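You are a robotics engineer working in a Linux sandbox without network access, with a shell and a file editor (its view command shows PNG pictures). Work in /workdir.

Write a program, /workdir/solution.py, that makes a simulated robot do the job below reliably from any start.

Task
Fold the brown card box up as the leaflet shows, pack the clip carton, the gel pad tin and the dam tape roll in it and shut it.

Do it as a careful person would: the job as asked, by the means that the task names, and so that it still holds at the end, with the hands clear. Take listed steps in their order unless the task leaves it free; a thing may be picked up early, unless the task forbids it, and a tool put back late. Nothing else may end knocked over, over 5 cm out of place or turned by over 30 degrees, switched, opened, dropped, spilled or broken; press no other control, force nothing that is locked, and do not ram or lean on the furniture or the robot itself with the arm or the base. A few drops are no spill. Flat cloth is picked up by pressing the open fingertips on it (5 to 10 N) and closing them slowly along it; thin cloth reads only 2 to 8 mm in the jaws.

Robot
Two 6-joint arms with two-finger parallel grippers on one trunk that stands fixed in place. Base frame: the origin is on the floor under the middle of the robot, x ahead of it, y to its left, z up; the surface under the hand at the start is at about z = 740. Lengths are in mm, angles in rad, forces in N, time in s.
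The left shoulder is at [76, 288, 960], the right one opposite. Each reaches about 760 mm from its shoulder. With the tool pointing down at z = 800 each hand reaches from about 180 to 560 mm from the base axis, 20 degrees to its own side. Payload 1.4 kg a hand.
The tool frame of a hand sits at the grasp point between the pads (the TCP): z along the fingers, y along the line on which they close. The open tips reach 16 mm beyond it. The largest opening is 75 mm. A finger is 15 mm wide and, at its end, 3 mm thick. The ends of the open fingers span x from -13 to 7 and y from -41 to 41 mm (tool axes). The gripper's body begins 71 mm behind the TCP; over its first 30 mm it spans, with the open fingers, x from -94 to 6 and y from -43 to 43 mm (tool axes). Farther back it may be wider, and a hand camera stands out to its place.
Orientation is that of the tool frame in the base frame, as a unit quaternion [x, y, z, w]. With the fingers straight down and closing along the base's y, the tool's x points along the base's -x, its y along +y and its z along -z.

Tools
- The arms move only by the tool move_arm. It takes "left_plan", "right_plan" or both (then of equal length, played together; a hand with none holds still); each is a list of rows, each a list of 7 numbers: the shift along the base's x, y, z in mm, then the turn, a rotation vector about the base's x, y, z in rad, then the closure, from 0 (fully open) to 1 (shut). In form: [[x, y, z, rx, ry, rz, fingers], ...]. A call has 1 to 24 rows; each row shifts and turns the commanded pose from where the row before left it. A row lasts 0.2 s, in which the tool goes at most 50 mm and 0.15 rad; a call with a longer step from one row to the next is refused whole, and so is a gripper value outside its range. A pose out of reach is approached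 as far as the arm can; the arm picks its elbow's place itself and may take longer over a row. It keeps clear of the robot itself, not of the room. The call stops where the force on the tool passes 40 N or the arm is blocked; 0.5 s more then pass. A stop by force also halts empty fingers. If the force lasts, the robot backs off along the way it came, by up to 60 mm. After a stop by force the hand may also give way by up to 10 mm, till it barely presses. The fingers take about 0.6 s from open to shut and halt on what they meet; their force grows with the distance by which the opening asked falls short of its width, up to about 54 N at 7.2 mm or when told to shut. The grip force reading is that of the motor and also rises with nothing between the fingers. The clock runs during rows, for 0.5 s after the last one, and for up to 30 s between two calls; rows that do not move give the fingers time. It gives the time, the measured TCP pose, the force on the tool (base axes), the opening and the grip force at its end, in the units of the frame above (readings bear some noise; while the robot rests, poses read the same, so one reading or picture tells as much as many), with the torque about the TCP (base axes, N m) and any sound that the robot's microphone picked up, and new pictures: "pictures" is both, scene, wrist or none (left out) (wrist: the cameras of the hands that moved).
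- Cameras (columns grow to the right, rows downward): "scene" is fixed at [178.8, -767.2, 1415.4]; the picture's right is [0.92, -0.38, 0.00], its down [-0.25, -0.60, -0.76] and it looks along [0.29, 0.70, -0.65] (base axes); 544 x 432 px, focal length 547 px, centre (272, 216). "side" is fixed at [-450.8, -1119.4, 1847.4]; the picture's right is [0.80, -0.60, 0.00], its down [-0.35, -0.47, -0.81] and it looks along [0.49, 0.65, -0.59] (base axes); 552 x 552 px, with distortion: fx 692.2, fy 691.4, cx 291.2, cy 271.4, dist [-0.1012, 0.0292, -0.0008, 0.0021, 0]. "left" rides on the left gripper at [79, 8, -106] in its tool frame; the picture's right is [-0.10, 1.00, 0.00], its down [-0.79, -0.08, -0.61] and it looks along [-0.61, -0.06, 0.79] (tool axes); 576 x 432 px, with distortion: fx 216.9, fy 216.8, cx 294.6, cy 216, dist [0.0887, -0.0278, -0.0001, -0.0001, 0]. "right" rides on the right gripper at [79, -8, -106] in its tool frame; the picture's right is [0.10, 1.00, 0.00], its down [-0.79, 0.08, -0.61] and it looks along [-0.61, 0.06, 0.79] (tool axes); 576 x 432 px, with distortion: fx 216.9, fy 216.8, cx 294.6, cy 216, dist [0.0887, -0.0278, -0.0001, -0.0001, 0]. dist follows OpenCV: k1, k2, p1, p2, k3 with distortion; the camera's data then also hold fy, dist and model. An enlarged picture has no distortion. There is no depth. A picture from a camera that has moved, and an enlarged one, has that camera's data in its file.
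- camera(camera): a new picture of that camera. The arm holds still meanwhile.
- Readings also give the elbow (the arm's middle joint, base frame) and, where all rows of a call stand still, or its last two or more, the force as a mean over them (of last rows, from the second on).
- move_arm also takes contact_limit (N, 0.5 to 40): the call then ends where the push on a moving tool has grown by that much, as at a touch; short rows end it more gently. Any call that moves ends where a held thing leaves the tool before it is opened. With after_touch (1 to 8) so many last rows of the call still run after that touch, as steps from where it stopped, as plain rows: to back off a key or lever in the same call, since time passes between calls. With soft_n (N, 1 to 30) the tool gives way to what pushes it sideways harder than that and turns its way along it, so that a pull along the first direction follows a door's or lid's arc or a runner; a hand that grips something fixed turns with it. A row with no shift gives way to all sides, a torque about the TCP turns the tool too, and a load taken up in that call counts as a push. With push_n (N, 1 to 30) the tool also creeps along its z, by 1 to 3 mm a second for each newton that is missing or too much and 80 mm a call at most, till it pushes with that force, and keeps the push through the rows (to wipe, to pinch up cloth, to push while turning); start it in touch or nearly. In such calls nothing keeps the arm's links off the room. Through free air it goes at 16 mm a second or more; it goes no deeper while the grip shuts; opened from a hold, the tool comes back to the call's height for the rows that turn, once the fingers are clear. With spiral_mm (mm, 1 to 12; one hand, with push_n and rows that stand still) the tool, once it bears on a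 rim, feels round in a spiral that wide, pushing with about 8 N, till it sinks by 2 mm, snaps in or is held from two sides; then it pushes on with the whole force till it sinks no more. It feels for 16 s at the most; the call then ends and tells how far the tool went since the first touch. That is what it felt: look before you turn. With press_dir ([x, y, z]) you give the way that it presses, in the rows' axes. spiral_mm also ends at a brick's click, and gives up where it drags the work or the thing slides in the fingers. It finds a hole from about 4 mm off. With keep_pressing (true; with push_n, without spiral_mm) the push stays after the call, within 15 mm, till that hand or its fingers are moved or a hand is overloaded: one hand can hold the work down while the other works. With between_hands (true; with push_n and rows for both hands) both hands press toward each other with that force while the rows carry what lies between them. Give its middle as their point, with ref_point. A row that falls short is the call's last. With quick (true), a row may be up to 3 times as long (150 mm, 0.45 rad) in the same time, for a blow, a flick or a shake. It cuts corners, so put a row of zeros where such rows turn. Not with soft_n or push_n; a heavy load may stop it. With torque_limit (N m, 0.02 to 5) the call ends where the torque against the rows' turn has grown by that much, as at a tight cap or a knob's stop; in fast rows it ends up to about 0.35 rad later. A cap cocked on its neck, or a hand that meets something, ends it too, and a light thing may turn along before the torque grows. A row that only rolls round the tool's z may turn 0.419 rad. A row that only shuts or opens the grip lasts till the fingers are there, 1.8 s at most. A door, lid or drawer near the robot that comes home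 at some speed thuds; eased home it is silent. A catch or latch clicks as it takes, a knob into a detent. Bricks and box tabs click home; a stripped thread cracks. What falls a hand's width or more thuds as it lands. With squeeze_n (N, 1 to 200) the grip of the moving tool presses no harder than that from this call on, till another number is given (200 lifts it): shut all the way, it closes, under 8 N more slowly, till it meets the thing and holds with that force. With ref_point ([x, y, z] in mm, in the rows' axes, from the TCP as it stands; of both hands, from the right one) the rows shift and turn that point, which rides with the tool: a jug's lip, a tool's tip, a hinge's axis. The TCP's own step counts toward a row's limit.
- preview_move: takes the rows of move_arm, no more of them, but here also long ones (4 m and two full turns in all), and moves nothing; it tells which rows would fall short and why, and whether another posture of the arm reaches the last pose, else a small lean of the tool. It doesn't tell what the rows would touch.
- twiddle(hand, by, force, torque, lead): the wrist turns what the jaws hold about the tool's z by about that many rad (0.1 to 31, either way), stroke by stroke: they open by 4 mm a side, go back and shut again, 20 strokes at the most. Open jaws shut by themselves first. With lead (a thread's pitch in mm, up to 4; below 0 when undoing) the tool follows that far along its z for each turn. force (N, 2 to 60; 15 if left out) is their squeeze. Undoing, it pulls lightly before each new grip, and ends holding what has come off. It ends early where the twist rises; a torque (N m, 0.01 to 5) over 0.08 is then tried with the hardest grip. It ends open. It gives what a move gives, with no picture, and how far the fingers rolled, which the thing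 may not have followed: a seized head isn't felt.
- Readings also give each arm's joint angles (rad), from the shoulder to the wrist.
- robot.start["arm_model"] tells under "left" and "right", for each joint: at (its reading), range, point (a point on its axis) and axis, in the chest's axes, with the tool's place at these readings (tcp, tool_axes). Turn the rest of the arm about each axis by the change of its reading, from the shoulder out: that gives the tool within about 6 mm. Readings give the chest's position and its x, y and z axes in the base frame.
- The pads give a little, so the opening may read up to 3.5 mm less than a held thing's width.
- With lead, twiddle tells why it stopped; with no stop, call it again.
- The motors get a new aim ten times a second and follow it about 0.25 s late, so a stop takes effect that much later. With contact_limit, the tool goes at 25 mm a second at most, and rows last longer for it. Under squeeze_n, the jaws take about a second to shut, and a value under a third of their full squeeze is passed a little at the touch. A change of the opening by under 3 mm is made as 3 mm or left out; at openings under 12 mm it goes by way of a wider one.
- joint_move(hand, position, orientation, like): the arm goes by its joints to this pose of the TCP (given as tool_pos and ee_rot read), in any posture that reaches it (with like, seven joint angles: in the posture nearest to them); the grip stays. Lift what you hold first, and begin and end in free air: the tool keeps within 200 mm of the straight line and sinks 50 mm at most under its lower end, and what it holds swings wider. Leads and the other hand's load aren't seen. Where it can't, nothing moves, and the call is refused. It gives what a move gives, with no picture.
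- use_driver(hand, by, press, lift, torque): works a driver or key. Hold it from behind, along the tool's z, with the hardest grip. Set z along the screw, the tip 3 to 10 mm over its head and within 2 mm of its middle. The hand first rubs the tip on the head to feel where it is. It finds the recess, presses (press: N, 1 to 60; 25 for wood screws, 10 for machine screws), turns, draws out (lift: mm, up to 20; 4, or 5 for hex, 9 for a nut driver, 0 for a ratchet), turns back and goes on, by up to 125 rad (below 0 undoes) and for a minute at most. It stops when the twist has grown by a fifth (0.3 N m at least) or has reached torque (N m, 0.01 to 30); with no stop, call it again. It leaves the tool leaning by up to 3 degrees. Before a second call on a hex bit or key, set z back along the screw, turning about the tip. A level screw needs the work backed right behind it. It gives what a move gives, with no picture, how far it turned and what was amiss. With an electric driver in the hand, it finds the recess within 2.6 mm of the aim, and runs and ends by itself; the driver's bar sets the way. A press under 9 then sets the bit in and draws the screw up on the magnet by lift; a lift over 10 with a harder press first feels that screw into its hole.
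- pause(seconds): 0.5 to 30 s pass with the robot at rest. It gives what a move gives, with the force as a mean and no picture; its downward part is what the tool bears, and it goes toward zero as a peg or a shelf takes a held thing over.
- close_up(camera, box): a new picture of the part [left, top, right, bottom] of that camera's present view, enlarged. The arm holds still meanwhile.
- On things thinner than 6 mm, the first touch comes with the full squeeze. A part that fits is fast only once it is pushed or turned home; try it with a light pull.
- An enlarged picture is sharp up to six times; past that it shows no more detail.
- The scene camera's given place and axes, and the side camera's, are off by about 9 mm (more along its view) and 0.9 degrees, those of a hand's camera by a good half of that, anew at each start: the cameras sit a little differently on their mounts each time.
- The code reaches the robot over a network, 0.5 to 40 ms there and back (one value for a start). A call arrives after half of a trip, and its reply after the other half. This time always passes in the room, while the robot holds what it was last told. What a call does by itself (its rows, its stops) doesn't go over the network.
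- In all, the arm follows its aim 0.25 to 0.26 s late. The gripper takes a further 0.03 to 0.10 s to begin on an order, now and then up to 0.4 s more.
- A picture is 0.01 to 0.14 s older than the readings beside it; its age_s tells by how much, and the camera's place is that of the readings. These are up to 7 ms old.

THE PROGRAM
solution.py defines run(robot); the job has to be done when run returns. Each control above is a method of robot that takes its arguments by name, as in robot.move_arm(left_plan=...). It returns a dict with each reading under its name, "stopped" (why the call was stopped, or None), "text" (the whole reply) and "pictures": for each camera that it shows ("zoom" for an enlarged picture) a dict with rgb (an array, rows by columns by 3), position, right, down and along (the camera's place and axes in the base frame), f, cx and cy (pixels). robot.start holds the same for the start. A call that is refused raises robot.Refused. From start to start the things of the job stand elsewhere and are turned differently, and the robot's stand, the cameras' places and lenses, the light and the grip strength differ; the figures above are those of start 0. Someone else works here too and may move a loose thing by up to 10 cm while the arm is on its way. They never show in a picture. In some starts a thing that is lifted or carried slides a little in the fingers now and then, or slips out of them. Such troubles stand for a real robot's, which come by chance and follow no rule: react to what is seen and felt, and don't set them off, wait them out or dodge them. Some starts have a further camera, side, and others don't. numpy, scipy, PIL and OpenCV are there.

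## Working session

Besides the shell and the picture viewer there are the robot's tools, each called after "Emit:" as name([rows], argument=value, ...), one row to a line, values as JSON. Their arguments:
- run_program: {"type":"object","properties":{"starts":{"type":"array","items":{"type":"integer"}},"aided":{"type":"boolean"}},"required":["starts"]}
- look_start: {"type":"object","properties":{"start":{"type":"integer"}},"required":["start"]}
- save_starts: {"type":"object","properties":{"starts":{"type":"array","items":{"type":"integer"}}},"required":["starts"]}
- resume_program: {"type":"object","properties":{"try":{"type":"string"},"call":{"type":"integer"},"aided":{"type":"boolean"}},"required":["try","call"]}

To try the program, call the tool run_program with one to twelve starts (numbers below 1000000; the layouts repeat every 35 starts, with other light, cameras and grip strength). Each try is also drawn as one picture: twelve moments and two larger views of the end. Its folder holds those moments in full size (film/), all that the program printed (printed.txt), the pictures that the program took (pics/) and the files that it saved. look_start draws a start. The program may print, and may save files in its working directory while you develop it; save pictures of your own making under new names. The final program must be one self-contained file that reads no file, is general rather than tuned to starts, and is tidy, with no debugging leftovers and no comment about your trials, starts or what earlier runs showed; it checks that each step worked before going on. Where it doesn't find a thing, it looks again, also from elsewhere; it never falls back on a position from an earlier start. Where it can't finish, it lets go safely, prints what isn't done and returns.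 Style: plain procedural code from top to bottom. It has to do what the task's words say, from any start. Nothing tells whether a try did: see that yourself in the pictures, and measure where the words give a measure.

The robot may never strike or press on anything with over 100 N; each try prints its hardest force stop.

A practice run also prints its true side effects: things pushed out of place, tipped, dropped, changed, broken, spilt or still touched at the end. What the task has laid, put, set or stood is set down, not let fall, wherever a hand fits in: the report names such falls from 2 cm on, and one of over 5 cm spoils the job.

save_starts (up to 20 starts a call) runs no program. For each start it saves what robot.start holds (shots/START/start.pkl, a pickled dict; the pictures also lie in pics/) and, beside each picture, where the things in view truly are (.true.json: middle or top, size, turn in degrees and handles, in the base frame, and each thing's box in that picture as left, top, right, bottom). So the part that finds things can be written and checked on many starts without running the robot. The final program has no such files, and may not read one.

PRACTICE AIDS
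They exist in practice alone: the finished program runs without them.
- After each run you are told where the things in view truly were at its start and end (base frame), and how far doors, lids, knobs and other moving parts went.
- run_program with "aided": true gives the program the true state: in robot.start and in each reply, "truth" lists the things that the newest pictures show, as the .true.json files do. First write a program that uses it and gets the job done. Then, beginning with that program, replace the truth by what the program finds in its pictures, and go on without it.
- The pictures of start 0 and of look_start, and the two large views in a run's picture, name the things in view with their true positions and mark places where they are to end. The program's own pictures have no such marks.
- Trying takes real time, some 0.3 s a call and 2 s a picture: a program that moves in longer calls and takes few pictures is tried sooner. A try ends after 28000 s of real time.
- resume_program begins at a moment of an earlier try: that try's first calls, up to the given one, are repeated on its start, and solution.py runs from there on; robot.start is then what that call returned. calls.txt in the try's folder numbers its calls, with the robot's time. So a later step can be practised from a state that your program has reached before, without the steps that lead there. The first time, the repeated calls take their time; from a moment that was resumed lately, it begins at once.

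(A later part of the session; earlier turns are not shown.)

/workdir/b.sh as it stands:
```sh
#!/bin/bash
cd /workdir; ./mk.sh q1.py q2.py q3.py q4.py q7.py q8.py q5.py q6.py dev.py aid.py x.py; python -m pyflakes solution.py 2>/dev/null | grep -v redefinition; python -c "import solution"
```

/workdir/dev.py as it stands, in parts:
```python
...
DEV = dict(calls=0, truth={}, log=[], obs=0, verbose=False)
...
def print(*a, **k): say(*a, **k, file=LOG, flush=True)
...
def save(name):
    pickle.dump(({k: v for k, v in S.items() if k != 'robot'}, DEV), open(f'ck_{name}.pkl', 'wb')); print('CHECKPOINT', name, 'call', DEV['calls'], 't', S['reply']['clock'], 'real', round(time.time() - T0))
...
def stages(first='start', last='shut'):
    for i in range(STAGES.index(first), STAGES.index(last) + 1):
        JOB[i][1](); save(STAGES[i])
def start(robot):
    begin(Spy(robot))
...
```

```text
truly, at the end (base frame, mm): brown card box middle [376.0, -18.0, 741.0], turned -1.0 degrees; clip carton middle [423.0, -15.0, 753.0], turned 89.0 degrees; brown card box inside top [376.0, -16.0, 743.0], turned -1.0 degrees; gel pad tin middle [363.0, 8.0, 752.0], turned 108.0 degrees; dam tape roll middle [331.0, -37.0, 752.0], turned -103.0 degrees; brown card box left front ear middle [318.0, -83.0, 766.0], turned to 89.6 degrees (shut 90.0, open 0.0); brown card box wall top middle [375.0, -84.0, 791.0], turned to 90.1 degrees (shut 90.0, open 0.0); brown card box front wall middle [375.0, -87.0, 766.0], turned to 89.4 degrees (shut 90.0, open 0.0); brown card box inner wall middle [375.0, -80.0, 766.0], turned to 89.1 degrees (shut 90.0, open 0.0); brown card box lid flap middle [375.0, -75.0, 767.0], turned to 86.0 degrees (shut 90.0, open 0.0); brown card box right front ear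 middle [433.0, -84.0, 766.0], turned to 89.6 degrees (shut 90.0, open 0.0); brown card box left back ear middle [318.0, 49.0, 766.0], turned to 89.5 degrees (shut 90.0, open 0.0); brown card box back wall middle [377.0, 53.0, 766.0], turned to 87.6 degrees (shut 90.0, open 0.0); brown card box left side middle [290.0, -16.0, 766.0], turned to 90.1 degrees (shut 90.0, open 0.0); brown card box left lid wing middle [294.0, -12.0, 771.0], turned to 88.6 degrees (shut 90.0, open 0.0); brown card box lid middle [376.0, -11.0, 789.0], turned to 93.7 degrees (shut 90.0, open 0.0)
truly, parts that move: brown card box left back ear turns from 90 (shut) to 0 (open) degrees: 0 at the start, -12.2 to 153.5 on the way, 89.5 at the end; brown card box left side turns from 90 (shut) to 0 (open) degrees: -0 at the start, -0 to 140.4 on the way, 90.1 at the end; brown card box back wall turns from 90 (shut) to 0 (open) degrees: -0 at the start, -0.6 to 90.5 on the way, 87.6 at the end; brown card box left lid wing turns from 90 (shut) to 0 (open) degrees: 0 at the start, 0 to 150.4 on the way, 88.6 at the end; brown card box inner wall turns from 90 (shut) to 0 (open) degrees: 0 at the start, 0 to 110.5 on the way, 89.1 at the end; brown card box wall top turns from 90 (shut) to 0 (open) degrees: -0 at the start, -0.5 to 98.2 on the way, 90.1 at the end; brown card box left front ear turns from 90 (shut) to 0 (open) degrees: -0 at the start, -12.3 to 153.5 on the way, 89.6 at the end; brown card box front wall turns from 90 (shut) to 0 (open) degrees: -0 at the start, -1.1 to 91.3 on the way, 89.4 at the end
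Drawing back: a move was cut short (stopped in row 9 (left hand): the force on the tool passed its limit at 40 N (the readings are from after the stop); the commanded pose is now the measured one)
Drawing back: a move was cut short (stopped in row 5 (right hand): the held thing left the tool; the commanded pose is now the measured one)
The box is folded, packed and shut.

start 297: the program ran to its end; ended at 1210 s after 453 calls; force stops 0; side effects: none; picture: runs/112_start297/film.png
truly, at the start (base frame, mm): brown card box middle [334.0, 4.0, 741.0], turned -71.0 degrees; clip carton middle [494.0, -256.0, 750.0], turned -28.0 degrees; brown card box inside top [336.0, 5.0, 743.0], turned -71.0 degrees; gel pad tin middle [508.0, -153.0, 749.0], turned -114.0 degrees; dam tape roll middle [376.0, 270.0, 749.0], turned 173.0 degrees; brown card box left side middle [298.0, 109.0, 741.0], turned to 0.0 degrees (shut 90.0, open 0.0); brown card box left back ear middle [386.0, 140.0, 741.0], turned to 0.0 degrees (shut 90.0, open 0.0); brown card box left front ear middle [208.0, 78.0, 741.0], turned to -0.0 degrees (shut 90.0, open 0.0); brown card box back wall middle [423.0, 35.0, 741.0], turned to -0.0 degrees (shut 90.0, open 0.0); brown card box front wall middle [246.0, -26.0, 741.0], turned to -0.0 degrees (shut 90.0, open 0.0); brown card box right front ear middle [281.0, -132.0, 741.0], turned to -0.0 degrees (shut 90.0, open 0.0); brown card box left lid wing middle [477.0, 160.0, 741.0], turned to 0.0 degrees (shut 90.0, open 0.0); brown card box wall top middle [220.0, -36.0, 741.0], turned to -0.0 degrees (shut 90.0, open 0.0); brown card box right side middle [371.0, -101.0, 741.0], turned to -0.0 degrees (shut 90.0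, open 0.0); brown card box inner wall middle [194.0, -45.0, 741.0], turned to -0.0 degrees (shut 90.0, open 0.0); brown card box lid middle [507.0, 64.0, 741.0], turned to -0.0 degrees (shut 90.0, open 0.0)
truly, at the end (base frame, mm): brown card box middle [388.0, -22.0, 741.0], turned 0.0 degrees; clip carton middle [435.0, -21.0, 753.0], turned 90.0 degrees; brown card box inside top [388.0, -21.0, 743.0], turned 0.0 degrees; gel pad tin middle [381.0, 1.0, 752.0], turned -68.0 degrees; dam tape roll middle [340.0, -41.0, 752.0], turned 174.0 degrees; brown card box left front ear middle [331.0, -89.0, 766.0], turned to 89.6 degrees (shut 90.0, open 0.0); brown card box wall top middle [388.0, -89.0, 790.0], turned to 90.9 degrees (shut 90.0, open 0.0); brown card box front wall middle [388.0, -92.0, 766.0], turned to 89.4 degrees (shut 90.0, open 0.0); brown card box inner wall middle [388.0, -85.0, 766.0], turned to 88.2 degrees (shut 90.0, open 0.0); brown card box lid flap middle [388.0, -80.0, 768.0], turned to 86.1 degrees (shut 90.0, open 0.0); brown card box left back ear middle [329.0, 43.0, 766.0], turned to 89.4 degrees (shut 90.0, open 0.0); brown card box back wall middle [388.0, 48.0, 766.0], turned to 87.5 degrees (shut 90.0, open 0.0); brown card box left side middle [301.0, -23.0, 766.0], turned to 89.9 degrees (shut 90.0, open 0.0); brown card box left lid wing middle [305.0, -18.0, 771.0], turned to 89.0 degrees (shut 90.0, open 0.0); brown card box lid middle [388.0, -15.0, 789.0], turned to 93.5 degrees (shut 90.0, open 0.0); brown card box right back ear middle [447.0, 44.0, 766.0], turned to 89.4 degrees (shut 90.0, open 0.0)
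truly, parts that move: brown card box left side turns from 90 (shut) to 0 (open) degrees: 0 at the start, 0 to 138.8 on the way, 89.9 at the end; brown card box left back ear turns from 90 (shut) to 0 (open) degrees: 0 at the start, -8.7 to 154 on the way, 89.4 at the end; brown card box left front ear turns from 90 (shut) to 0 (open) degrees: -0 at the start, -8.8 to 153.5 on the way, 89.6 at the end; brown card box back wall turns from 90 (shut) to 0 (open) degrees: -0 at the start, -0.7 to 90.5 on the way, 87.5 at the end; brown card box front wall turns from 90 (shut) to 0 (open) degrees: -0 at the start, -1.8 to 91 on the way, 89.4 at the end; brown card box right front ear turns from 90 (shut) to 0 (open) degrees: -0 at the start, -12.8 to 153.9 on the way, 89.6 at the end; brown card box left lid wing turns from 90 (shut) to 0 (open) degrees: 0 at the start, 0 to 150.7 on the way, 89 at the end; brown card box wall top turns from 90 (shut) to 0 (open) degrees: -0 at the start, -0.5 to 98.2 on the way, 90.9 at the end
The box is folded, packed and shut.

start 300: the program ran to its end; ended at 1215 s after 450 calls; force stops 0; side effects: none; picture: runs/112_start300/film.png
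truly, at the start (base frame, mm): brown card box middle [537.0, -155.0, 741.0], turned 106.0 degrees; clip carton middle [305.0, -404.0, 750.0], turned 161.0 degrees; brown card box inside top [535.0, -155.0, 743.0], turned 106.0 degrees; gel pad tin middle [504.0, -468.0, 749.0], turned -153.0 degrees; dam tape roll middle [602.0, 73.0, 749.0], turned 151.0 degrees; brown card box left lid wing middle [387.0, -303.0, 741.0], turned to 0.0 degrees (shut 90.0, open 0.0); brown card box right lid wing middle [331.0, -111.0, 741.0], turned to 0.0 degrees (shut 90.0, open 0.0); brown card box right back ear middle [416.0, -75.0, 741.0], turned to 0.0 degrees (shut 90.0, open 0.0); brown card box left back ear middle [479.0, -287.0, 741.0], turned to 0.0 degrees (shut 90.0, open 0.0); brown card box lid flap middle [281.0, -230.0, 741.0], turned to 0.0 degrees (shut 90.0, open 0.0); brown card box lid middle [362.0, -206.0, 741.0], turned to -0.0 degrees (shut 90.0, open 0.0); brown card box right side middle [505.0, -48.0, 741.0], turned to -0.0 degrees (shut 90.0, open 0.0); brown card box back wall middle [447.0, -181.0, 741.0], turned to -0.0 degrees (shut 90.0, open 0.0); brown card box left side middle [568.0, -261.0, 741.0], turned to -0.0 degrees (shut 90.0, open 0.0); brown card box right front ear middle [596.0, -21.0, 741.0], turned to -0.0 degrees (shut 90.0, open 0.0); brown card box left front ear middle [659.0, -234.0, 741.0], turned to -0.0 degrees (shut 90.0, open 0.0)
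truly, at the end (base frame, mm): brown card box middle [384.0, -20.0, 741.0], turned 1.0 degrees; brown card box inside top [384.0, -18.0, 743.0], turned 1.0 degrees; gel pad tin middle [375.0, 5.0, 752.0], turned -169.0 degrees; dam tape roll middle [338.0, -37.0, 752.0], turned 150.0 degrees; brown card box left front ear middle [328.0, -87.0, 766.0], turned to 89.6 degrees (shut 90.0, open 0.0); brown card box wall top middle [385.0, -86.0, 791.0], turned to 89.5 degrees (shut 90.0, open 0.0); brown card box front wall middle [385.0, -89.0, 766.0], turned to 89.4 degrees (shut 90.0, open 0.0); brown card box inner wall middle [385.0, -82.0, 766.0], turned to 89.7 degrees (shut 90.0, open 0.0); brown card box lid flap middle [385.0, -78.0, 768.0], turned to 86.2 degrees (shut 90.0, open 0.0); brown card box right front ear middle [442.0, -85.0, 766.0], turned to 89.6 degrees (shut 90.0, open 0.0); brown card box left back ear middle [324.0, 45.0, 766.0], turned to 89.5 degrees (shut 90.0, open 0.0); brown card box back wall middle [383.0, 50.0, 766.0], turned to 87.6 degrees (shut 90.0, open 0.0); brown card box left side middle [297.0, -21.0, 766.0], turned to 90.3 degrees (shut 90.0, open 0.0); brown card box left lid wing middle [301.0, -17.0, 771.0], turned to 89.0 degrees (shut 90.0, open 0.0); brown card box lid middle [384.0, -13.0, 789.0], turned to 93.5 degrees (shut 90.0, open 0.0); brown card box right back ear middle [442.0, 47.0, 766.0], turned to 89.4 degrees (shut 90.0, open 0.0)
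truly, parts that move: brown card box left lid wing turns from 90 (shut) to 0 (open) degrees: 0 at the start, 0 to 150.4 on the way, 89 at the end; brown card box right lid wing turns from 90 (shut) to 0 (open) degrees: 0 at the start, 0 to 150.7 on the way, 89 at the end; brown card box right back ear turns from 90 (shut) to 0 (open) degrees: 0 at the start, -10.6 to 153 on the way, 89.4 at the end; brown card box left back ear turns from 90 (shut) to 0 (open) degrees: 0 at the start, -8 to 153.7 on the way, 89.5 at the end; brown card box lid flap turns from 90 (shut) to 0 (open) degrees: 0 at the start, -16.3 to 115.4 on the way, 86.2 at the end; brown card box lid turns from 90 (shut) to 0 (open) degrees: -0 at the start, -1.9 to 93.5 on the way, 93.5 at the end; brown card box right side turns from 90 (shut) to 0 (open) degrees: -0 at the start, -0 to 139.6 on the way, 89.4 at the end; brown card box back wall turns from 90 (shut) to 0 (open) degrees: -0 at the start, -0.8 to 90.5 on the way, 87.6 at the end
The box is folded, packed and shut.

start 303: the program ran to its end; ended at 1288 s after 495 calls; force stops 0; side effects: none; picture: runs/112_start303/film.png
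truly, at the start (base frame, mm): brown card box middle [411.0, -127.0, 741.0], turned -58.0 degrees; clip carton middle [415.0, -370.0, 750.0], turned 102.0 degrees; brown card box inside top [413.0, -126.0, 743.0], turned -58.0 degrees; gel pad tin middle [290.0, -376.0, 749.0], turned -58.0 degrees; dam tape roll middle [544.0, 166.0, 749.0], turned -60.0 degrees; brown card box left side middle [353.0, -32.0, 741.0], turned to 0.0 degrees (shut 90.0, open 0.0); brown card box right front ear middle [389.0, -271.0, 741.0], turned to -0.0 degrees (shut 90.0, open 0.0); brown card box inner wall middle [284.0, -205.0, 741.0], turned to -0.0 degrees (shut 90.0, open 0.0); brown card box left front ear middle [272.0, -82.0, 741.0], turned to -0.0 degrees (shut 90.0, open 0.0); brown card box wall top middle [308.0, -191.0, 741.0], turned to -0.0 degrees (shut 90.0, open 0.0); brown card box front wall middle [331.0, -176.0, 741.0], turned to -0.0 degrees (shut 90.0, open 0.0); brown card box left back ear middle [432.0, 17.0, 741.0], turned to 0.0 degrees (shut 90.0, open 0.0); brown card box right side middle [470.0, -221.0, 741.0], turned to 0.0 degrees (shut 90.0, open 0.0); brown card box left lid wing middle [516.0, 56.0, 741.0], turned to 0.0 degrees (shut 90.0, open 0.0); brown card box back wall middle [491.0, -78.0, 741.0], turned to -0.0 degrees (shut 90.0, open 0.0); brown card box right back ear middle [549.0, -172.0, 741.0], turned to 0.0 degrees (shut 90.0, open 0.0)
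truly, at the end (base frame, mm): brown card box middle [393.0, -20.0, 741.0], turned -1.0 degrees; clip carton middle [440.0, -20.0, 753.0], turned -91.0 degrees; brown card box inside top [393.0, -19.0, 743.0], turned -1.0 degrees; gel pad tin middle [386.0, 5.0, 752.0], turned -105.0 degrees; dam tape roll middle [347.0, -37.0, 752.0], turned -61.0 degrees; brown card box left front ear middle [335.0, -86.0, 766.0], turned to 89.6 degrees (shut 90.0, open 0.0); brown card box wall top middle [393.0, -86.0, 791.0], turned to 90.0 degrees (shut 90.0, open 0.0); brown card box front wall middle [393.0, -90.0, 766.0], turned to 89.4 degrees (shut 90.0, open 0.0); brown card box inner wall middle [393.0, -83.0, 766.0], turned to 89.2 degrees (shut 90.0, open 0.0); brown card box lid flap middle [393.0, -78.0, 768.0], turned to 86.1 degrees (shut 90.0, open 0.0); brown card box right front ear middle [450.0, -87.0, 766.0], turned to 89.6 degrees (shut 90.0, open 0.0); brown card box left back ear middle [335.0, 46.0, 766.0], turned to 89.4 degrees (shut 90.0, open 0.0); brown card box back wall middle [394.0, 50.0, 766.0], turned to 87.5 degrees (shut 90.0, open 0.0); brown card box left side middle [307.0, -19.0, 766.0], turned to 89.8 degrees (shut 90.0, open 0.0); brown card box left lid wing middle [311.0, -15.0, 771.0], turned to 88.7 degrees (shut 90.0, open 0.0); brown card box lid middle [393.0, -13.0, 789.0], turned to 93.6 degrees (shut 90.0, open 0.0)
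truly, parts that move: brown card box left side turns from 90 (shut) to 0 (open) degrees: 0 at the start, 0 to 139.6 on the way, 89.8 at the end; brown card box right front ear turns from 90 (shut) to 0 (open) degrees: -0 at the start, -12 to 151.9 on the way, 89.6 at the end; brown card box inner wall turns from 90 (shut) to 0 (open) degrees: -0 at the start, -0 to 111.4 on the way, 89.2 at the end; brown card box left front ear turns from 90 (shut) to 0 (open) degrees: -0 at the start, -10.4 to 154 on the way, 89.6 at the end; brown card box wall top turns from 90 (shut) to 0 (open) degrees: -0 at the start, -0.4 to 98 on the way, 90 at the end; brown card box front wall turns from 90 (shut) to 0 (open) degrees: -0 at the start, -2.2 to 90.9 on the way, 89.4 at the end; brown card box left back ear turns from 90 (shut) to 0 (open) degrees: 0 at the start, -10.4 to 154 on the way, 89.4 at the end; brown card box right side turns from 90 (shut) to 0 (open) degrees: 0 at the start, -0.1 to 140.3 on the way, 89.5 at the end
The box is folded, packed and shut.

start 305: the program ran to its end; ended at 1216 s after 456 calls; force stops 0; side effects: none; picture: runs/112_start305/film.png
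truly, at the start (base frame, mm): brown card box middle [453.0, 79.0, 741.0], turned -91.0 degrees; clip carton middle [514.0, -116.0, 750.0], turned 159.0 degrees; brown card box inside top [455.0, 79.0, 743.0], turned -91.0 degrees; gel pad tin middle [287.0, -126.0, 749.0], turned -49.0 degrees; dam tape roll middle [333.0, 298.0, 749.0], turned 163.0 degrees; brown card box left front ear middle [360.0, 192.0, 741.0], turned to -0.0 degrees (shut 90.0, open 0.0); brown card box left side middle [455.0, 190.0, 741.0], turned to -0.0 degrees (shut 90.0, open 0.0); brown card box front wall middle [359.0, 81.0, 741.0], turned to -0.0 degrees (shut 90.0, open 0.0); brown card box wall top middle [331.0, 81.0, 741.0], turned to -0.0 degrees (shut 90.0, open 0.0); brown card box inner wall middle [304.0, 82.0, 741.0], turned to 0.0 degrees (shut 90.0, open 0.0); brown card box left back ear middle [548.0, 188.0, 741.0], turned to 0.0 degrees (shut 90.0, open 0.0); brown card box back wall middle [547.0, 77.0, 741.0], turned to -0.0 degrees (shut 90.0, open 0.0); brown card box right front ear middle [356.0, -30.0, 741.0], turned to -0.0 degrees (shut 90.0, open 0.0); brown card box right side middle [451.0, -32.0, 741.0], turned to -0.0 degrees (shut 90.0, open 0.0); brown card box left lid wing middle [640.0, 176.0, 741.0], turned to 0.0 degrees (shut 90.0, open 0.0); brown card box lid middle [635.0, 76.0, 741.0], turned to -0.0 degrees (shut 90.0, open 0.0)
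truly, at the end (base frame, mm): brown card box middle [381.0, -25.0, 741.0], turned -2.0 degrees; clip carton middle [429.0, -22.0, 753.0], turned -92.0 degrees; brown card box inside top [381.0, -23.0, 743.0], turned -2.0 degrees; gel pad tin middle [371.0, 1.0, 752.0], turned -51.0 degrees; dam tape roll middle [330.0, -40.0, 752.0], turned 158.0 degrees; brown card box wall top middle [379.0, -91.0, 791.0], turned to 90.1 degrees (shut 90.0, open 0.0); brown card box left front ear middle [322.0, -89.0, 766.0], turned to 89.6 degrees (shut 90.0, open 0.0); brown card box front wall middle [379.0, -94.0, 766.0], turned to 89.4 degrees (shut 90.0, open 0.0); brown card box inner wall middle [379.0, -87.0, 766.0], turned to 89.1 degrees (shut 90.0, open 0.0); brown card box lid flap middle [379.0, -83.0, 767.0], turned to 86.4 degrees (shut 90.0, open 0.0); brown card box right front ear middle [437.0, -92.0, 766.0], turned to 89.6 degrees (shut 90.0, open 0.0); brown card box left back ear middle [324.0, 43.0, 766.0], turned to 89.5 degrees (shut 90.0, open 0.0); brown card box back wall middle [383.0, 45.0, 766.0], turned to 88.1 degrees (shut 90.0, open 0.0); brown card box left side middle [295.0, -22.0, 766.0], turned to 90.1 degrees (shut 90.0, open 0.0); brown card box left lid wing middle [299.0, -18.0, 770.0], turned to 88.8 degrees (shut 90.0, open 0.0); brown card box lid middle [381.0, -18.0, 789.0], turned to 93.4 degrees (shut 90.0, open 0.0)
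truly, parts that move: brown card box left front ear turns from 90 (shut) to 0 (open) degrees: -0 at the start, -8.7 to 153.8 on the way, 89.6 at the end; brown card box left side turns from 90 (shut) to 0 (open) degrees: -0 at the start, -0 to 138.7 on the way, 90.1 at the end; brown card box front wall turns from 90 (shut) to 0 (open) degrees: -0 at the start, -1.6 to 90.8 on the way, 89.4 at the end; brown card box wall top turns from 90 (shut) to 0 (open) degrees: -0 at the start, -0.4 to 98.6 on the way, 90.1 at the end; brown card box inner wall turns from 90 (shut) to 0 (open) degrees: 0 at the start, 0 to 109.1 on the way, 89.1 at the end; brown card box left back ear turns from 90 (shut) to 0 (open) degrees: 0 at the start, -8.7 to 153.6 on the way, 89.5 at the end; brown card box back wall turns from 90 (shut) to 0 (open) degrees: -0 at the start, -1.4 to 90.6 on the way, 88.1 at the end; brown card box right front ear turns from 90 (shut) to 0 (open) degrees: -0 at the start, -12.2 to 152.7 on the way, 89.6 at the end
The box is folded, packed and shut.

start 308: the program ran to its end; ended at 1209 s after 445 calls; force stops 2, the hardest at 40 N; side effects: none; picture: runs/112_start308/film.png
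truly, at the start (base frame, mm): brown card box middle [470.0, -60.0, 741.0], turned -176.0 degrees; clip carton middle [251.0, -397.0, 750.0], turned 49.0 degrees; brown card box inside top [470.0, -62.0, 743.0], turned -176.0 degrees; gel pad tin middle [416.0, -415.0, 749.0], turned 79.0 degrees; dam tape roll middle [508.0, 177.0, 749.0], turned -170.0 degrees; brown card box right front ear middle [352.0, 27.0, 741.0], turned to -0.0 degrees (shut 90.0, open 0.0); brown card box right lid wing middle [383.0, -252.0, 741.0], turned to 0.0 degrees (shut 90.0, open 0.0); brown card box right back ear middle [366.0, -161.0, 741.0], turned to 0.0 degrees (shut 90.0, open 0.0); brown card box right side middle [359.0, -68.0, 741.0], turned to -0.0 degrees (shut 90.0, open 0.0); brown card box lid middle [483.0, -242.0, 741.0], turned to -0.0 degrees (shut 90.0, open 0.0); brown card box front wall middle [463.0, 34.0, 741.0], turned to -0.0 degrees (shut 90.0, open 0.0); brown card box wall top middle [461.0, 61.0, 741.0], turned to -0.0 degrees (shut 90.0, open 0.0); brown card box inner wall middle [459.0, 89.0, 741.0], turned to 0.0 degrees (shut 90.0, open 0.0); brown card box lid flap middle [489.0, -325.0, 741.0], turned to 0.0 degrees (shut 90.0, open 0.0); brown card box back wall middle [477.0, -153.0, 741.0], turned to -0.0 degrees (shut 90.0, open 0.0); brown card box left lid wing middle [583.0, -237.0, 741.0], turned to 0.0 degrees (shut 90.0, open 0.0)
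truly, at the end (base frame, mm): brown card box middle [382.0, -29.0, 741.0], turned 0.0 degrees; clip carton middle [427.0, -28.0, 753.0], turned 92.0 degrees; brown card box inside top [382.0, -27.0, 743.0], turned 0.0 degrees; gel pad tin middle [370.0, -6.0, 752.0], turned 80.0 degrees; dam tape roll middle [337.0, -51.0, 752.0], turned -171.0 degrees; brown card box left front ear middle [325.0, -96.0, 766.0], turned to 89.6 degrees (shut 90.0, open 0.0); brown card box wall top middle [383.0, -95.0, 791.0], turned to 90.0 degrees (shut 90.0, open 0.0); brown card box front wall middle [383.0, -99.0, 766.0], turned to 89.4 degrees (shut 90.0, open 0.0); brown card box inner wall middle [383.0, -91.0, 766.0], turned to 89.2 degrees (shut 90.0, open 0.0); brown card box lid flap middle [383.0, -87.0, 769.0], turned to 86.6 degrees (shut 90.0, open 0.0); brown card box left back ear middle [323.0, 36.0, 766.0], turned to 89.5 degrees (shut 90.0, open 0.0); brown card box left side middle [296.0, -30.0, 766.0], turned to 89.4 degrees (shut 90.0, open 0.0); brown card box left lid wing middle [300.0, -26.0, 771.0], turned to 88.0 degrees (shut 90.0, open 0.0); brown card box back wall middle [382.0, 41.0, 766.0], turned to 87.7 degrees (shut 90.0, open 0.0); brown card box lid middle [382.0, -22.0, 790.0], turned to 93.1 degrees (shut 90.0, open 0.0); brown card box right back ear middle [441.0, 37.0, 766.0], turned to 89.4 degrees (shut 90.0, open 0.0)
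truly, parts that move: brown card box right front ear turns from 90 (shut) to 0 (open) degrees: -0 at the start, -8.8 to 153.7 on the way, 89.6 at the end; brown card box right lid wing turns from 90 (shut) to 0 (open) degrees: 0 at the start, -0.6 to 151.3 on the way, 88.9 at the end; brown card box right back ear turns from 90 (shut) to 0 (open) degrees: 0 at the start, -8.8 to 151.9 on the way, 89.4 at the end; brown card box right side turns from 90 (shut) to 0 (open) degrees: -0 at the start, -0 to 138.8 on the way, 89.3 at the end; brown card box lid turns from 90 (shut) to 0 (open) degrees: -0 at the start, -1.1 to 93.1 on the way, 93.1 at the end; brown card box front wall turns from 90 (shut) to 0 (open) degrees: -0 at the start, -0.4 to 90.9 on the way, 89.4 at the end; brown card box wall top turns from 90 (shut) to 0 (open) degrees: -0 at the start, -0.4 to 97.9 on the way, 90 at the end; brown card box inner wall turns from 90 (shut) to 0 (open) degrees: 0 at the start, 0 to 99.5 on the way, 89.2 at the end
Drawing back: a move was cut short (stopped in row 15 (right hand): the force on the tool passed its limit at 40 N (the readings are from after the stop); the commanded pose is now the measured one)
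Drawing back: a move was cut short (stopped in row 6 (left hand): the force on the tool passed its limit at 40 N (the readings are from after the stop); the commanded pose is now the measured one)
The box is folded, packed and shut.

start 311: the program ran to its end; ended at 1160 s after 420 calls; force stops 0; side effects: none; picture: runs/112_start311/film.png
truly, at the start (base frame, mm): brown card box middle [377.0, 31.0, 741.0], turned -80.0 degrees; clip carton middle [478.0, -144.0, 750.0], turned 4.0 degrees; brown card box inside top [378.0, 31.0, 743.0], turned -80.0 degrees; gel pad tin middle [466.0, -229.0, 749.0], turned -54.0 degrees; dam tape roll middle [339.0, 312.0, 749.0], turned 145.0 degrees; brown card box left side middle [357.0, 140.0, 741.0], turned to 0.0 degrees (shut 90.0, open 0.0); brown card box left front ear middle [264.0, 123.0, 741.0], turned to -0.0 degrees (shut 90.0, open 0.0); brown card box front wall middle [284.0, 14.0, 741.0], turned to -0.0 degrees (shut 90.0, open 0.0); brown card box wall top middle [257.0, 9.0, 741.0], turned to -0.0 degrees (shut 90.0, open 0.0); brown card box inner wall middle [230.0, 4.0, 741.0], turned to -0.0 degrees (shut 90.0, open 0.0); brown card box left back ear middle [449.0, 156.0, 741.0], turned to 0.0 degrees (shut 90.0, open 0.0); brown card box back wall middle [469.0, 47.0, 741.0], turned to -0.0 degrees (shut 90.0, open 0.0); brown card box right side middle [396.0, -79.0, 741.0], turned to 0.0 degrees (shut 90.0, open 0.0); brown card box right front ear middle [303.0, -95.0, 741.0], turned to -0.0 degrees (shut 90.0, open 0.0); brown card box left lid wing middle [541.0, 162.0, 741.0], turned to 0.0 degrees (shut 90.0, open 0.0); brown card box right back ear middle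 [488.0, -62.0, 741.0], turned to 0.0 degrees (shut 90.0, open 0.0)
truly, at the end (base frame, mm): brown card box middle [381.0, -32.0, 741.0], turned -1.0 degrees; clip carton middle [427.0, -30.0, 753.0], turned 89.0 degrees; brown card box inside top [381.0, -30.0, 743.0], turned -1.0 degrees; gel pad tin middle [372.0, -8.0, 752.0], turned -56.0 degrees; dam tape roll middle [336.0, -48.0, 752.0], turned 146.0 degrees; brown card box left front ear middle [323.0, -97.0, 766.0], turned to 89.6 degrees (shut 90.0, open 0.0); brown card box wall top middle [380.0, -98.0, 791.0], turned to 90.2 degrees (shut 90.0, open 0.0); brown card box front wall middle [380.0, -101.0, 766.0], turned to 89.4 degrees (shut 90.0, open 0.0); brown card box inner wall middle [380.0, -94.0, 766.0], turned to 89.0 degrees (shut 90.0, open 0.0); brown card box lid flap middle [380.0, -90.0, 770.0], turned to 86.7 degrees (shut 90.0, open 0.0); brown card box right front ear middle [438.0, -99.0, 766.0], turned to 89.6 degrees (shut 90.0, open 0.0); brown card box left back ear middle [324.0, 35.0, 765.0], turned to 89.5 degrees (shut 90.0, open 0.0); brown card box back wall middle [383.0, 38.0, 766.0], turned to 87.4 degrees (shut 90.0, open 0.0); brown card box left side middle [295.0, -31.0, 766.0], turned to 91.0 degrees (shut 90.0, open 0.0); brown card box left lid wing middle [299.0, -26.0, 772.0], turned to 88.4 degrees (shut 90.0, open 0.0); brown card box lid middle [382.0, -25.0, 790.0], turned to 92.9 degrees (shut 90.0, open 0.0)
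truly, parts that move: brown card box left side turns from 90 (shut) to 0 (open) degrees: 0 at the start, 0 to 138.7 on the way, 91 at the end; brown card box left front ear turns from 90 (shut) to 0 (open) degrees: -0 at the start, -8.6 to 153.8 on the way, 89.6 at the end; brown card box front wall turns from 90 (shut) to 0 (open) degrees: -0 at the start, -2 to 90.8 on the way, 89.4 at the end; brown card box wall top turns from 90 (shut) to 0 (open) degrees: -0 at the start, -0.5 to 98.1 on the way, 90.2 at the end; brown card box inner wall turns from 90 (shut) to 0 (open) degrees: -0 at the start, -0 to 108.5 on the way, 89 at the end; brown card box left back ear turns from 90 (shut) to 0 (open) degrees: 0 at the start, -8.6 to 154.3 on the way, 89.5 at the end; brown card box back wall turns from 90 (shut) to 0 (open) degrees: -0 at the start, -1 to 90.5 on the way, 87.4 at the end; brown card box right side turns from 90 (shut) to 0 (open) degrees: 0 at the start, 0 to 140.3 on the way, 89.4 at the end
The box is folded, packed and shut.
```

```bash
cd /workdir; python - <<'E'
from PIL import Image
import glob
ims=[]
for run in ('112_start300','105_start219'):
    z=sorted(glob.glob(f'runs/{run}/pics/*_zoom.png'))
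    ims+=[Image.open(f).convert('RGB').resize((432,360)) for f in z[-2:]]
W=Image.new('RGB',(432*4,360))
for i,im in enumerate(ims): W.paste(im,(i*432,0))
W.save('/tmp/m.png')
z=sorted(glob.glob('runs/112_start286/pics/*_zoom.png')); print(len(z))
W=Image.new('RGB',(200*9,170*((len(z)+8)//9)))
for i,f in enumerate(z): W.paste(Image.open(f).convert('RGB').resize((200,170)),((i%9)*200,(i//9)*170))
W.save('/tmp/m2.png')
E
grep close_up runs/112_start286/calls.txt | awk '{printf "%s:%d ", $1,$2}'; for s in 292 295 308; do echo; echo $s; grep joint_move runs/112_start$s/calls.txt | awk '{printf "%s:%d ", $1,$2}'; echo; grep close_up runs/112_start$s/calls.txt | awk '{printf "%s ", $1}'; done
```

```text
32
18:84 72:215 83:241 91:262 104:307 116:339 134:385 147:420 165:467 172:493 190:543 209:599 227:651 246:707 293:796 333:868 372:939 412:1010 426:1041 438:1080 450:1105 457:1126 466:1143 480:1186 483:1191 495:1230 499:1243 510:1276 530:1323 547:1362 565:1409 592:1474 
292
99:281 101:284 381:1050 383:1054 
20 65 76 90 103 111 124 142 154 172 179 194 213 231 250 285 299 311 322 336 339 354 358 369 386 407 425 443 470 
295
54:177 56:181 261:735 263:739 
18 48 59 70 78 92 105 123 136 154 161 177 194 212 231 266 295 309 321 330 344 347 360 364 377 397 416 436 463 
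308
40:138 42:141 124:368 126:372 
19 35 44 55 64 78 88 106 119 129 147 154 171 187 205 223 272 286 298 308 322 325 340 344 357 379 400 419 444 
```

View /tmp/m.png

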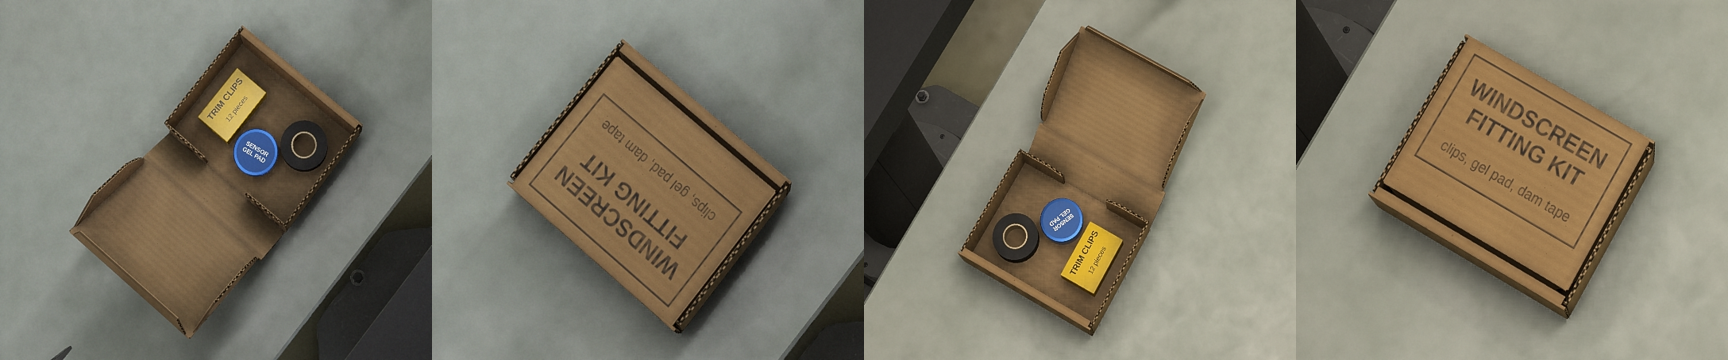

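View /tmp/m2.png

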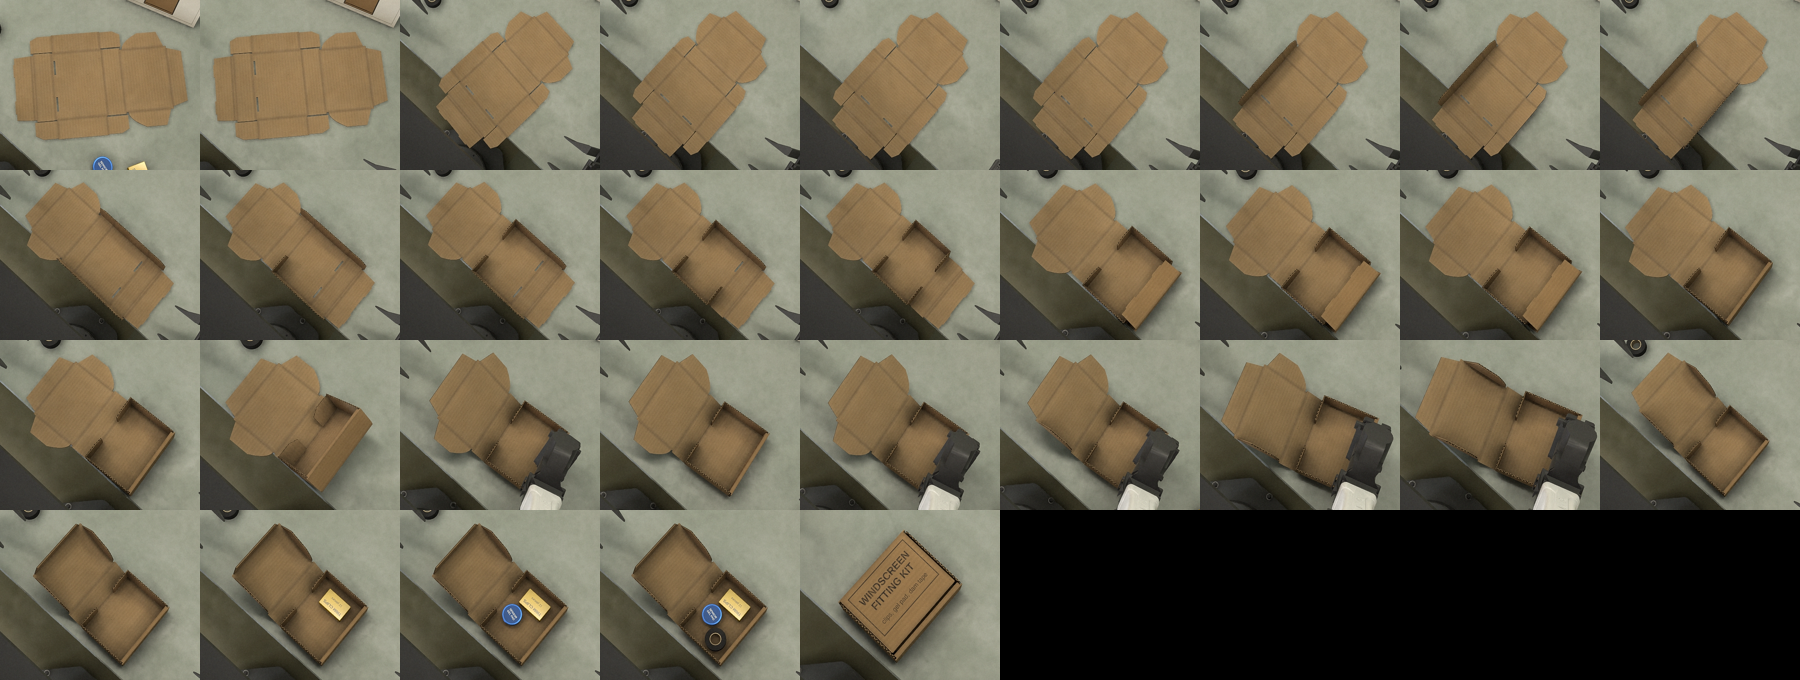

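```bash
cd /workdir; sed -n '/^def fork/,/^def pinch_walls/p' q5.py; cat > x.py <<'E'
def run(robot):
    start(robot); stages('start', 'ears'); DEV['verbose'] = ('curl_inner_wall', 'pinch_walls', 'press_along', 'raise_front'); stages('front', 'front')
E
./b.sh
```

```text
def fork(x, z, lean, opening, inward, down):
    """The way point of a hand astride the front wall, by its inner fingertip, pressing inwards and down."""
    R = tool(90, lean)
    return local([x, 0, z], R, closure(opening), vec(-inward, 0, -down), vec(0, -np.sign(R[0, 1]) * opening / 2, 16))


def press_along(hand, forks, gain):
    """Take a hand through some forks, adding to their inward and downward forces as it falls short."""
    extra = np.zeros(2)
    for x, z, lean, opening, *push in forks:
        move({hand: fork(x, z, lean, opening, *(push + extra))}, speed=30, slipping=2)
        extra = np.clip(extra + np.multiply(gain, local_place(hand)[::2] - [x, z]), -5, 4)


def raise_front(hand, holder, bent):
    """Take hold of the box by a side wall, and raise the front wall against the ears.

    A flat wall is lifted off the table with the box, so that a finger gets under it. One whose top is bent over
    already is raised by the outer finger."""
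    def on_side(degrees, box=S['box']):
        R = about([0, -1, 0], 90) @ tool(-90, 0, 30)
        return pose_on(changed(box, left_side=degrees), 'left side', vec(-112.5, 24, 0), R)

    side = min(angle('left side'), 82)
    p, R = on_side(side)
    travel({hand: fork(25, 80, 55, 56, 0, 0) if bent else fork(118, 13, 50, 0, 0, 0),
            holder: [way(p - 75 * R[:, 2], R, closure(36), at=np.zeros(3)), way(p)]})
    settle(holder)
    grip_card(holder)
    if bent:
        *path, last = (fork(3, 65, 55, 56, 1.5, -1), fork(-10, 66, 48, 48, 2.5, -1), fork(-18, 64, 42, 43, 3, -0.5),
                       fork(-30, 59.5, 33, 36, 4, 0))
    else:
        lifted = changed(dict(S['box'], p=S['box']['p'] + 14 * UP), base=6)
        move({holder: way(*on_side(side, lifted), force=UP)}, speed=60)
        move({hand: fork(94, 13, 50, 0, 0, 0)}, speed=60)
        *path, last = (fork(83, 30, 50, 0, 1, -1), fork(66, 48, 50, 0, 1, -1), fork(42, 61, 50, 0, 1.5, -1),
                       fork(21, 65, 50, 0, 2, -0.5), fork(0, 64, 48, 0, 3.5, 0))
    move({holder: [way(p, R), way(force=-14 * UP)]}, speed=40)
    move({hand: path}, speed=40)
    move({holder: way(*on_side(90.5))})
    move({hand: last}, speed=30)
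    felt = (place_of(hand, last['at']) - last['p']) @ S['axes'][:, 0] - 2
    S['origin'] = S['origin'] + np.clip(felt, -6, 4) * S['axes'][:, 0]


def curl_inner_wall(hand, bent):
    """Roll the inner wall over the ears and down into the box.

    The inner finger draws along it as it presses, so that the wall's top bends first. It then eases the front wall off
    the free side, which the top can so press upright by its ear."""
    if bent:
        press_along(hand, [(-27, 48, 22, 32, 3, 3), (-24, 38, 16, 30, 2, 4)], (0, 0.3))
    else:
        press_along(hand, [(-5, 71, 45, 18, 3.5, 0.3), (-12, 70, 43, 24, 4.5, 3), (-19, 65, 35, 31, 3.5, 3.5),
                           (-25, 59, 27, 35, 2.5, 4)], (0.3, 0.3))
        x = local_place(hand)[0]
        press_along(hand, [(x + 9, 55, 22, 12 - x, -1, 3.5), (x + 8, 48, 17, 12 - x, -1, 3.5),
                           (x + 7, 39, 14, 9 - x, -0.5, 3.5)], (0, 0.3))
        let_set()
    press_along(hand, [(-22, 28, 14, 29, 1, 3.5), (-21, 18, 10, 25, 2, 3.5), (-19, 13, 0, 21, 2.5, 3)], (0, 0.3))
    if local_place(hand)[2] > 28:
        raise Trouble('the inner wall did not go down')


def pinch_walls(hand):
```

Emit:
run_program(starts=[286], aided=true)

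```text
start 286: the program ran to its end; ended at 817 s after 299 calls; force stops 0; side effects: none; picture: runs/113_start286/film.png
truly, at the start (base frame, mm): brown card box middle [500.0, -35.0, 741.0], turned -135.0 degrees; clip carton middle [419.0, -306.0, 750.0], turned 60.0 degrees; brown card box inside top [501.0, -36.0, 743.0], turned -135.0 degrees; gel pad tin middle [429.0, -201.0, 749.0], turned -110.0 degrees; dam tape roll middle [456.0, 244.0, 749.0], turned -59.0 degrees; brown card box inner wall middle [395.0, 71.0, 741.0], turned to 0.0 degrees (shut 90.0, open 0.0); brown card box right front ear middle [354.0, -46.0, 741.0], turned to -0.0 degrees (shut 90.0, open 0.0); brown card box wall top middle [414.0, 51.0, 741.0], turned to -0.0 degrees (shut 90.0, open 0.0); brown card box front wall middle [434.0, 31.0, 741.0], turned to -0.0 degrees (shut 90.0, open 0.0); brown card box right side middle [421.0, -113.0, 741.0], turned to -0.0 degrees (shut 90.0, open 0.0); brown card box left front ear middle [512.0, 110.0, 741.0], turned to -0.0 degrees (shut 90.0, open 0.0); brown card box left side middle [579.0, 43.0, 741.0], turned to -0.0 degrees (shut 90.0, open 0.0); brown card box right back ear middle [487.0, -180.0, 741.0], turned to 0.0 degrees (shut 90.0, open 0.0); brown card box back wall middle [566.0, -102.0, 741.0], turned to -0.0 degrees (shut 90.0, open 0.0); brown card box left back ear middle [644.0, -23.0, 741.0], turned to 0.0 degrees (shut 90.0, open 0.0)
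truly, at the end (base frame, mm): brown card box middle [361.0, 4.0, 742.0], turned -1.0 degrees; clip carton middle [432.0, -408.0, 750.0], turned 60.0 degrees; brown card box inside top [361.0, 6.0, 743.0], turned -1.0 degrees; gel pad tin middle [327.0, -404.0, 749.0], turned -110.0 degrees; dam tape roll middle [434.0, 355.0, 749.0], turned -60.0 degrees; brown card box lid flap middle [364.0, 270.0, 742.0], turned to 0.4 degrees (shut 90.0, open 0.0); brown card box wall top middle [360.0, -62.0, 791.0], turned to 89.1 degrees (shut 90.0, open 0.0); brown card box front wall middle [360.0, -65.0, 766.0], turned to 89.4 degrees (shut 90.0, open 0.0); brown card box lid middle [363.0, 186.0, 742.0], turned to -0.0 degrees (shut 90.0, open 0.0); brown card box left front ear middle [303.0, -61.0, 766.0], turned to 89.6 degrees (shut 90.0, open 0.0); brown card box inner wall middle [360.0, -58.0, 766.0], turned to 90.1 degrees (shut 90.0, open 0.0); brown card box left lid wing middle [263.0, 190.0, 742.0], turned to 0.4 degrees (shut 90.0, open 0.0); brown card box right front ear middle [418.0, -62.0, 766.0], turned to 89.6 degrees (shut 90.0, open 0.0); brown card box right lid wing middle [463.0, 188.0, 742.0], turned to 0.6 degrees (shut 90.0, open 0.0); brown card box left side middle [275.0, 5.0, 766.0], turned to 90.6 degrees (shut 90.0, open 0.0); brown card box back wall middle [362.0, 98.0, 742.0], turned to -0.0 degrees (shut 90.0, open 0.0)
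truly, parts that move: brown card box inner wall turns from 90 (shut) to 0 (open) degrees: 0 at the start, 0 to 109.3 on the way, 90.1 at the end; brown card box right front ear turns from 90 (shut) to 0 (open) degrees: -0 at the start, -8.5 to 152.2 on the way, 89.6 at the end; brown card box wall top turns from 90 (shut) to 0 (open) degrees: -0 at the start, -0.4 to 98.3 on the way, 89.1 at the end; brown card box front wall turns from 90 (shut) to 0 (open) degrees: -0 at the start, -1.5 to 90.7 on the way, 89.4 at the end; brown card box right side turns from 90 (shut) to 0 (open) degrees: -0 at the start, -0 to 138.7 on the way, 89.1 at the end; brown card box left front ear turns from 90 (shut) to 0 (open) degrees: -0 at the start, -10.2 to 153.6 on the way, 89.6 at the end; brown card box left side turns from 90 (shut) to 0 (open) degrees: -0 at the start, -0 to 139.5 on the way, 90.6 at the end; brown card box right back ear turns from 90 (shut) to 0 (open) degrees: 0 at the start, -8.5 to 151.1 on the way, 89.3 at the end
```

```bash
cd /workdir; sed -n '/roll_front/,$p' runs/113_start286/log.txt | cut -c1-150 | head -44; sed -n 247,293p runs/112_start286/calls.txt | awk '{printf "%s:%s%s ", $1,$2,($4=="move_arm"?"":$4)}'
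```

```text
> 244 roll_front front wall t 705
   1509 l -96 -89 44 e -0 1 -0 w2.1 F 0 0 1 | 358 3 759 -2 6 bw=2 lbe=91 lfe=91 ls=80 rbe=89 rfe=90 rs=83
   1510 r 97 -1 11 e 3 -1 -2 w0.0 F 0 0 0 | 
   1513 l -92 -90 24 e 1 -0 -2 w2.1 F 0 0 -14 | 361 3 743 -1 1 bw=0 fw=8 iw=3 ls=83 wt=4
   1514 r 22 -1 67 e 1 -1 2 w0.0 F -2 -0 0 | 361 3 741 -1 0 fw=70 iw=5 wt=6
   1515 l -93 -85 24 e 0 1 -2 w2.1 F 0 0 -14 | ls=90
   1516 r -3 2 69 e -3 2 5 w0.0 F -3 0 0 | fw=91
   1485 r -6 5 78 e -1 5 7 w17.9 F -3 0 -0 | iw=10 wt=13
   1485 r -14 5 75 e -2 5 5 w23.9 F -4 -0 -5 | iw=13 lfe=94 rfe=92 wt=23
   1485 r -22 6 68 e -3 6 3 w30.8 F -3 0 -7 | lfe=96 rfe=95 wt=43
   1485 r -26 6 63 e -1 6 4 w34.3 F -1 0 -8 | rfe=97 wt=54
   1485 r -21 6 58 e -4 6 3 w37.5 F 1 0 -4 | fw=82 lfe=91 rfe=88 rs=84 wt=70
   1485 r -20 6 49 e -2 6 1 w37.5 F 1 0 -4 | fw=79 rs=88 wt=89
   1485 r -20 6 47 e -0 6 8 w34.5 F 0 0 -5 | rs=90 wt=94
   1485 r -17 6 45 e 5 6 17 w30.6 F -1 -0 -4 | iw=19 rfe=90 wt=89
   1485 r -21 5 42 e -0 5 24 w27.6 F -2 -0 -8 | fw=90 lfe=103 ls=92 rfe=97 wt=86
   1485 r -17 4 19 e 2 4 6 w21.6 F -2 -0 -7 | iw=58 lfe=92 rfe=91 wt=98
   1543 r -7 5 20 e -0 5 7 w14.3 F -2 -0 -2 | iw=94 wt=74
   1548 r -6 6 20 e 1 6 7 w13.6 F 0 0 0 | iw=97 wt=73
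   1549 r -9 5 19 e 1 5 3 w14.0 F -2 -0 0 | rs=88
   1550 r -6 5 19 e 1 5 3 w13.6 F -2 -0 -2 | 
   1553 r -5 6 19 e 2 6 9 w13.3 F 0 0 -10 | 
   1553 r -5 6 19 e 2 6 9 w13.3 F 0 0 -17 | 
   1553 r -4 3 15 e 3 3 5 w13.6 F 0 0 -23 | 
   1548 r -6 5 18 e 1 5 8 w13.3 F 0 0 0 | 
   1549 r -9 5 18 e 0 5 2 w13.8 F -2 -0 0 | lfe=90
   1550 r -6 5 18 e 1 5 2 w11.0 F -2 -0 -2 | iw=106 wt=69
   1553 r -4 6 17 e 3 6 7 w9.4 F 0 0 -10 | iw=109
   SOUND 280 pinch_walls:1553 heard: click, click
   1553 r -3 6 16 e 4 6 6 w9.0 F 0 0 -17 | iw=100 wt=80
  seen #23 0.83 360 2 -0.4 fw=89 wt=78 iw=101 rs=89 ls=91 | err 0.7 -0.2 0.4 
> 285 press_tabs front wall t 787
  seen #24 0.84 360 1 -0.4 wt=90 iw=90 | err 0.5 -0.5 0.4 
CHECKPOINT front call 299 t 817.0 real 1115
247:714.7 248:717.0 249:718.2 250:719.3 251:720.5 252:722.0 253:723.3 254:724.7 255:726.8 256:730.6 257:732.0 258:733.7 259:734.8 260:736.0 261:737.3 262:738.7 263:740.0 264:741.4 265:742.7 266:750.3pause 267:751.8 268:753.1 269:754.5 270:756.6 271:757.8 272:759.1 273:760.7 274:762.0 275:763.4 276:764.5 277:766.3 278:767.6 279:769.1 280:770.5 281:771.9 282:773.0 283:774.7 284:776.1 285:777.6 286:779.5 287:780.9 288:782.0 289:785.6 290:788.8 291:794.4 292:796.1 293:796.2close_up 
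```

```bash
cd /workdir; python - <<'E'
import glob,re,collections
out=[]
for d in sorted(glob.glob('runs/*')):
    n=int(d.split('/')[1][:3])
    if n<89: continue
    try: L=[l.split() for l in open(d+'/calls.txt')]
    except FileNotFoundError: continue
    ps=[i for i,l in enumerate(L) if l[3]=='pause']
    if len(ps)<7: continue
    # seventh pause is that of the front wall
    i=ps[6]; z=[j for j in range(i,len(L)) if L[j][3]=='close_up']
    if len(z)<3: continue
    out.append(f"{n}/{d.split('start')[1]}:{z[0]-i},{z[1]-z[0]}")
print(' '.join(out))
E
```

```text
89/70:19,14 89/71:14,14 89/73:15,14 89/74:10,8 89/75:15,14 89/76:15,13 89/77:15,12 89/78:15,14 89/79:15,14 89/80:19,13 89/82:27,12 89/84:29,14 90/72:15,13 91/84:29,14 92/72:15,13 93/84:29,14 94/84:29,14 95/107:18,14 95/110:16,14 95/112:16,14 95/116:17,12 95/118:14,14 95/119:27,14 95/120:15,14 95/121:15,14 95/122:16,12 95/124:16,13 95/125:28,14 95/127:14,13 96/122:16,12 97/124:16,13 98/106:20,11 98/114:10,8 98/156:28,14 98/160:27,14 99/23:31,40 99/25:27,27 99/26:22,14 99/27:16,13 99/28:15,13 99/30:27,13 99/31:27,13 99/32:29,14 99/33:28,14 99/34:16,14 104/23:27,39 104/24:14,14 104/26:14,14 104/28:27,14 104/29:16,14 104/32:14,12 105/199:27,14 105/204:27,15 105/210:16,14 105/213:18,14 105/219:30,14 105/222:18,11 105/225:26,14 105/228:22,11 105/231:28,30 105/236:15,14 105/243:15,14 109/199:27,12 109/204:22,14 109/216:15,14 109/219:15,14 109/236:21,14 109/243:15,14 112/281:16,12 112/283:14,14 112/286:27,40 112/290:13,14 112/292:16,14 112/295:14,29 112/297:15,14 112/300:19,14 112/303:28,33 112/305:22,13 112/308:28,14 112/311:15,12
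```

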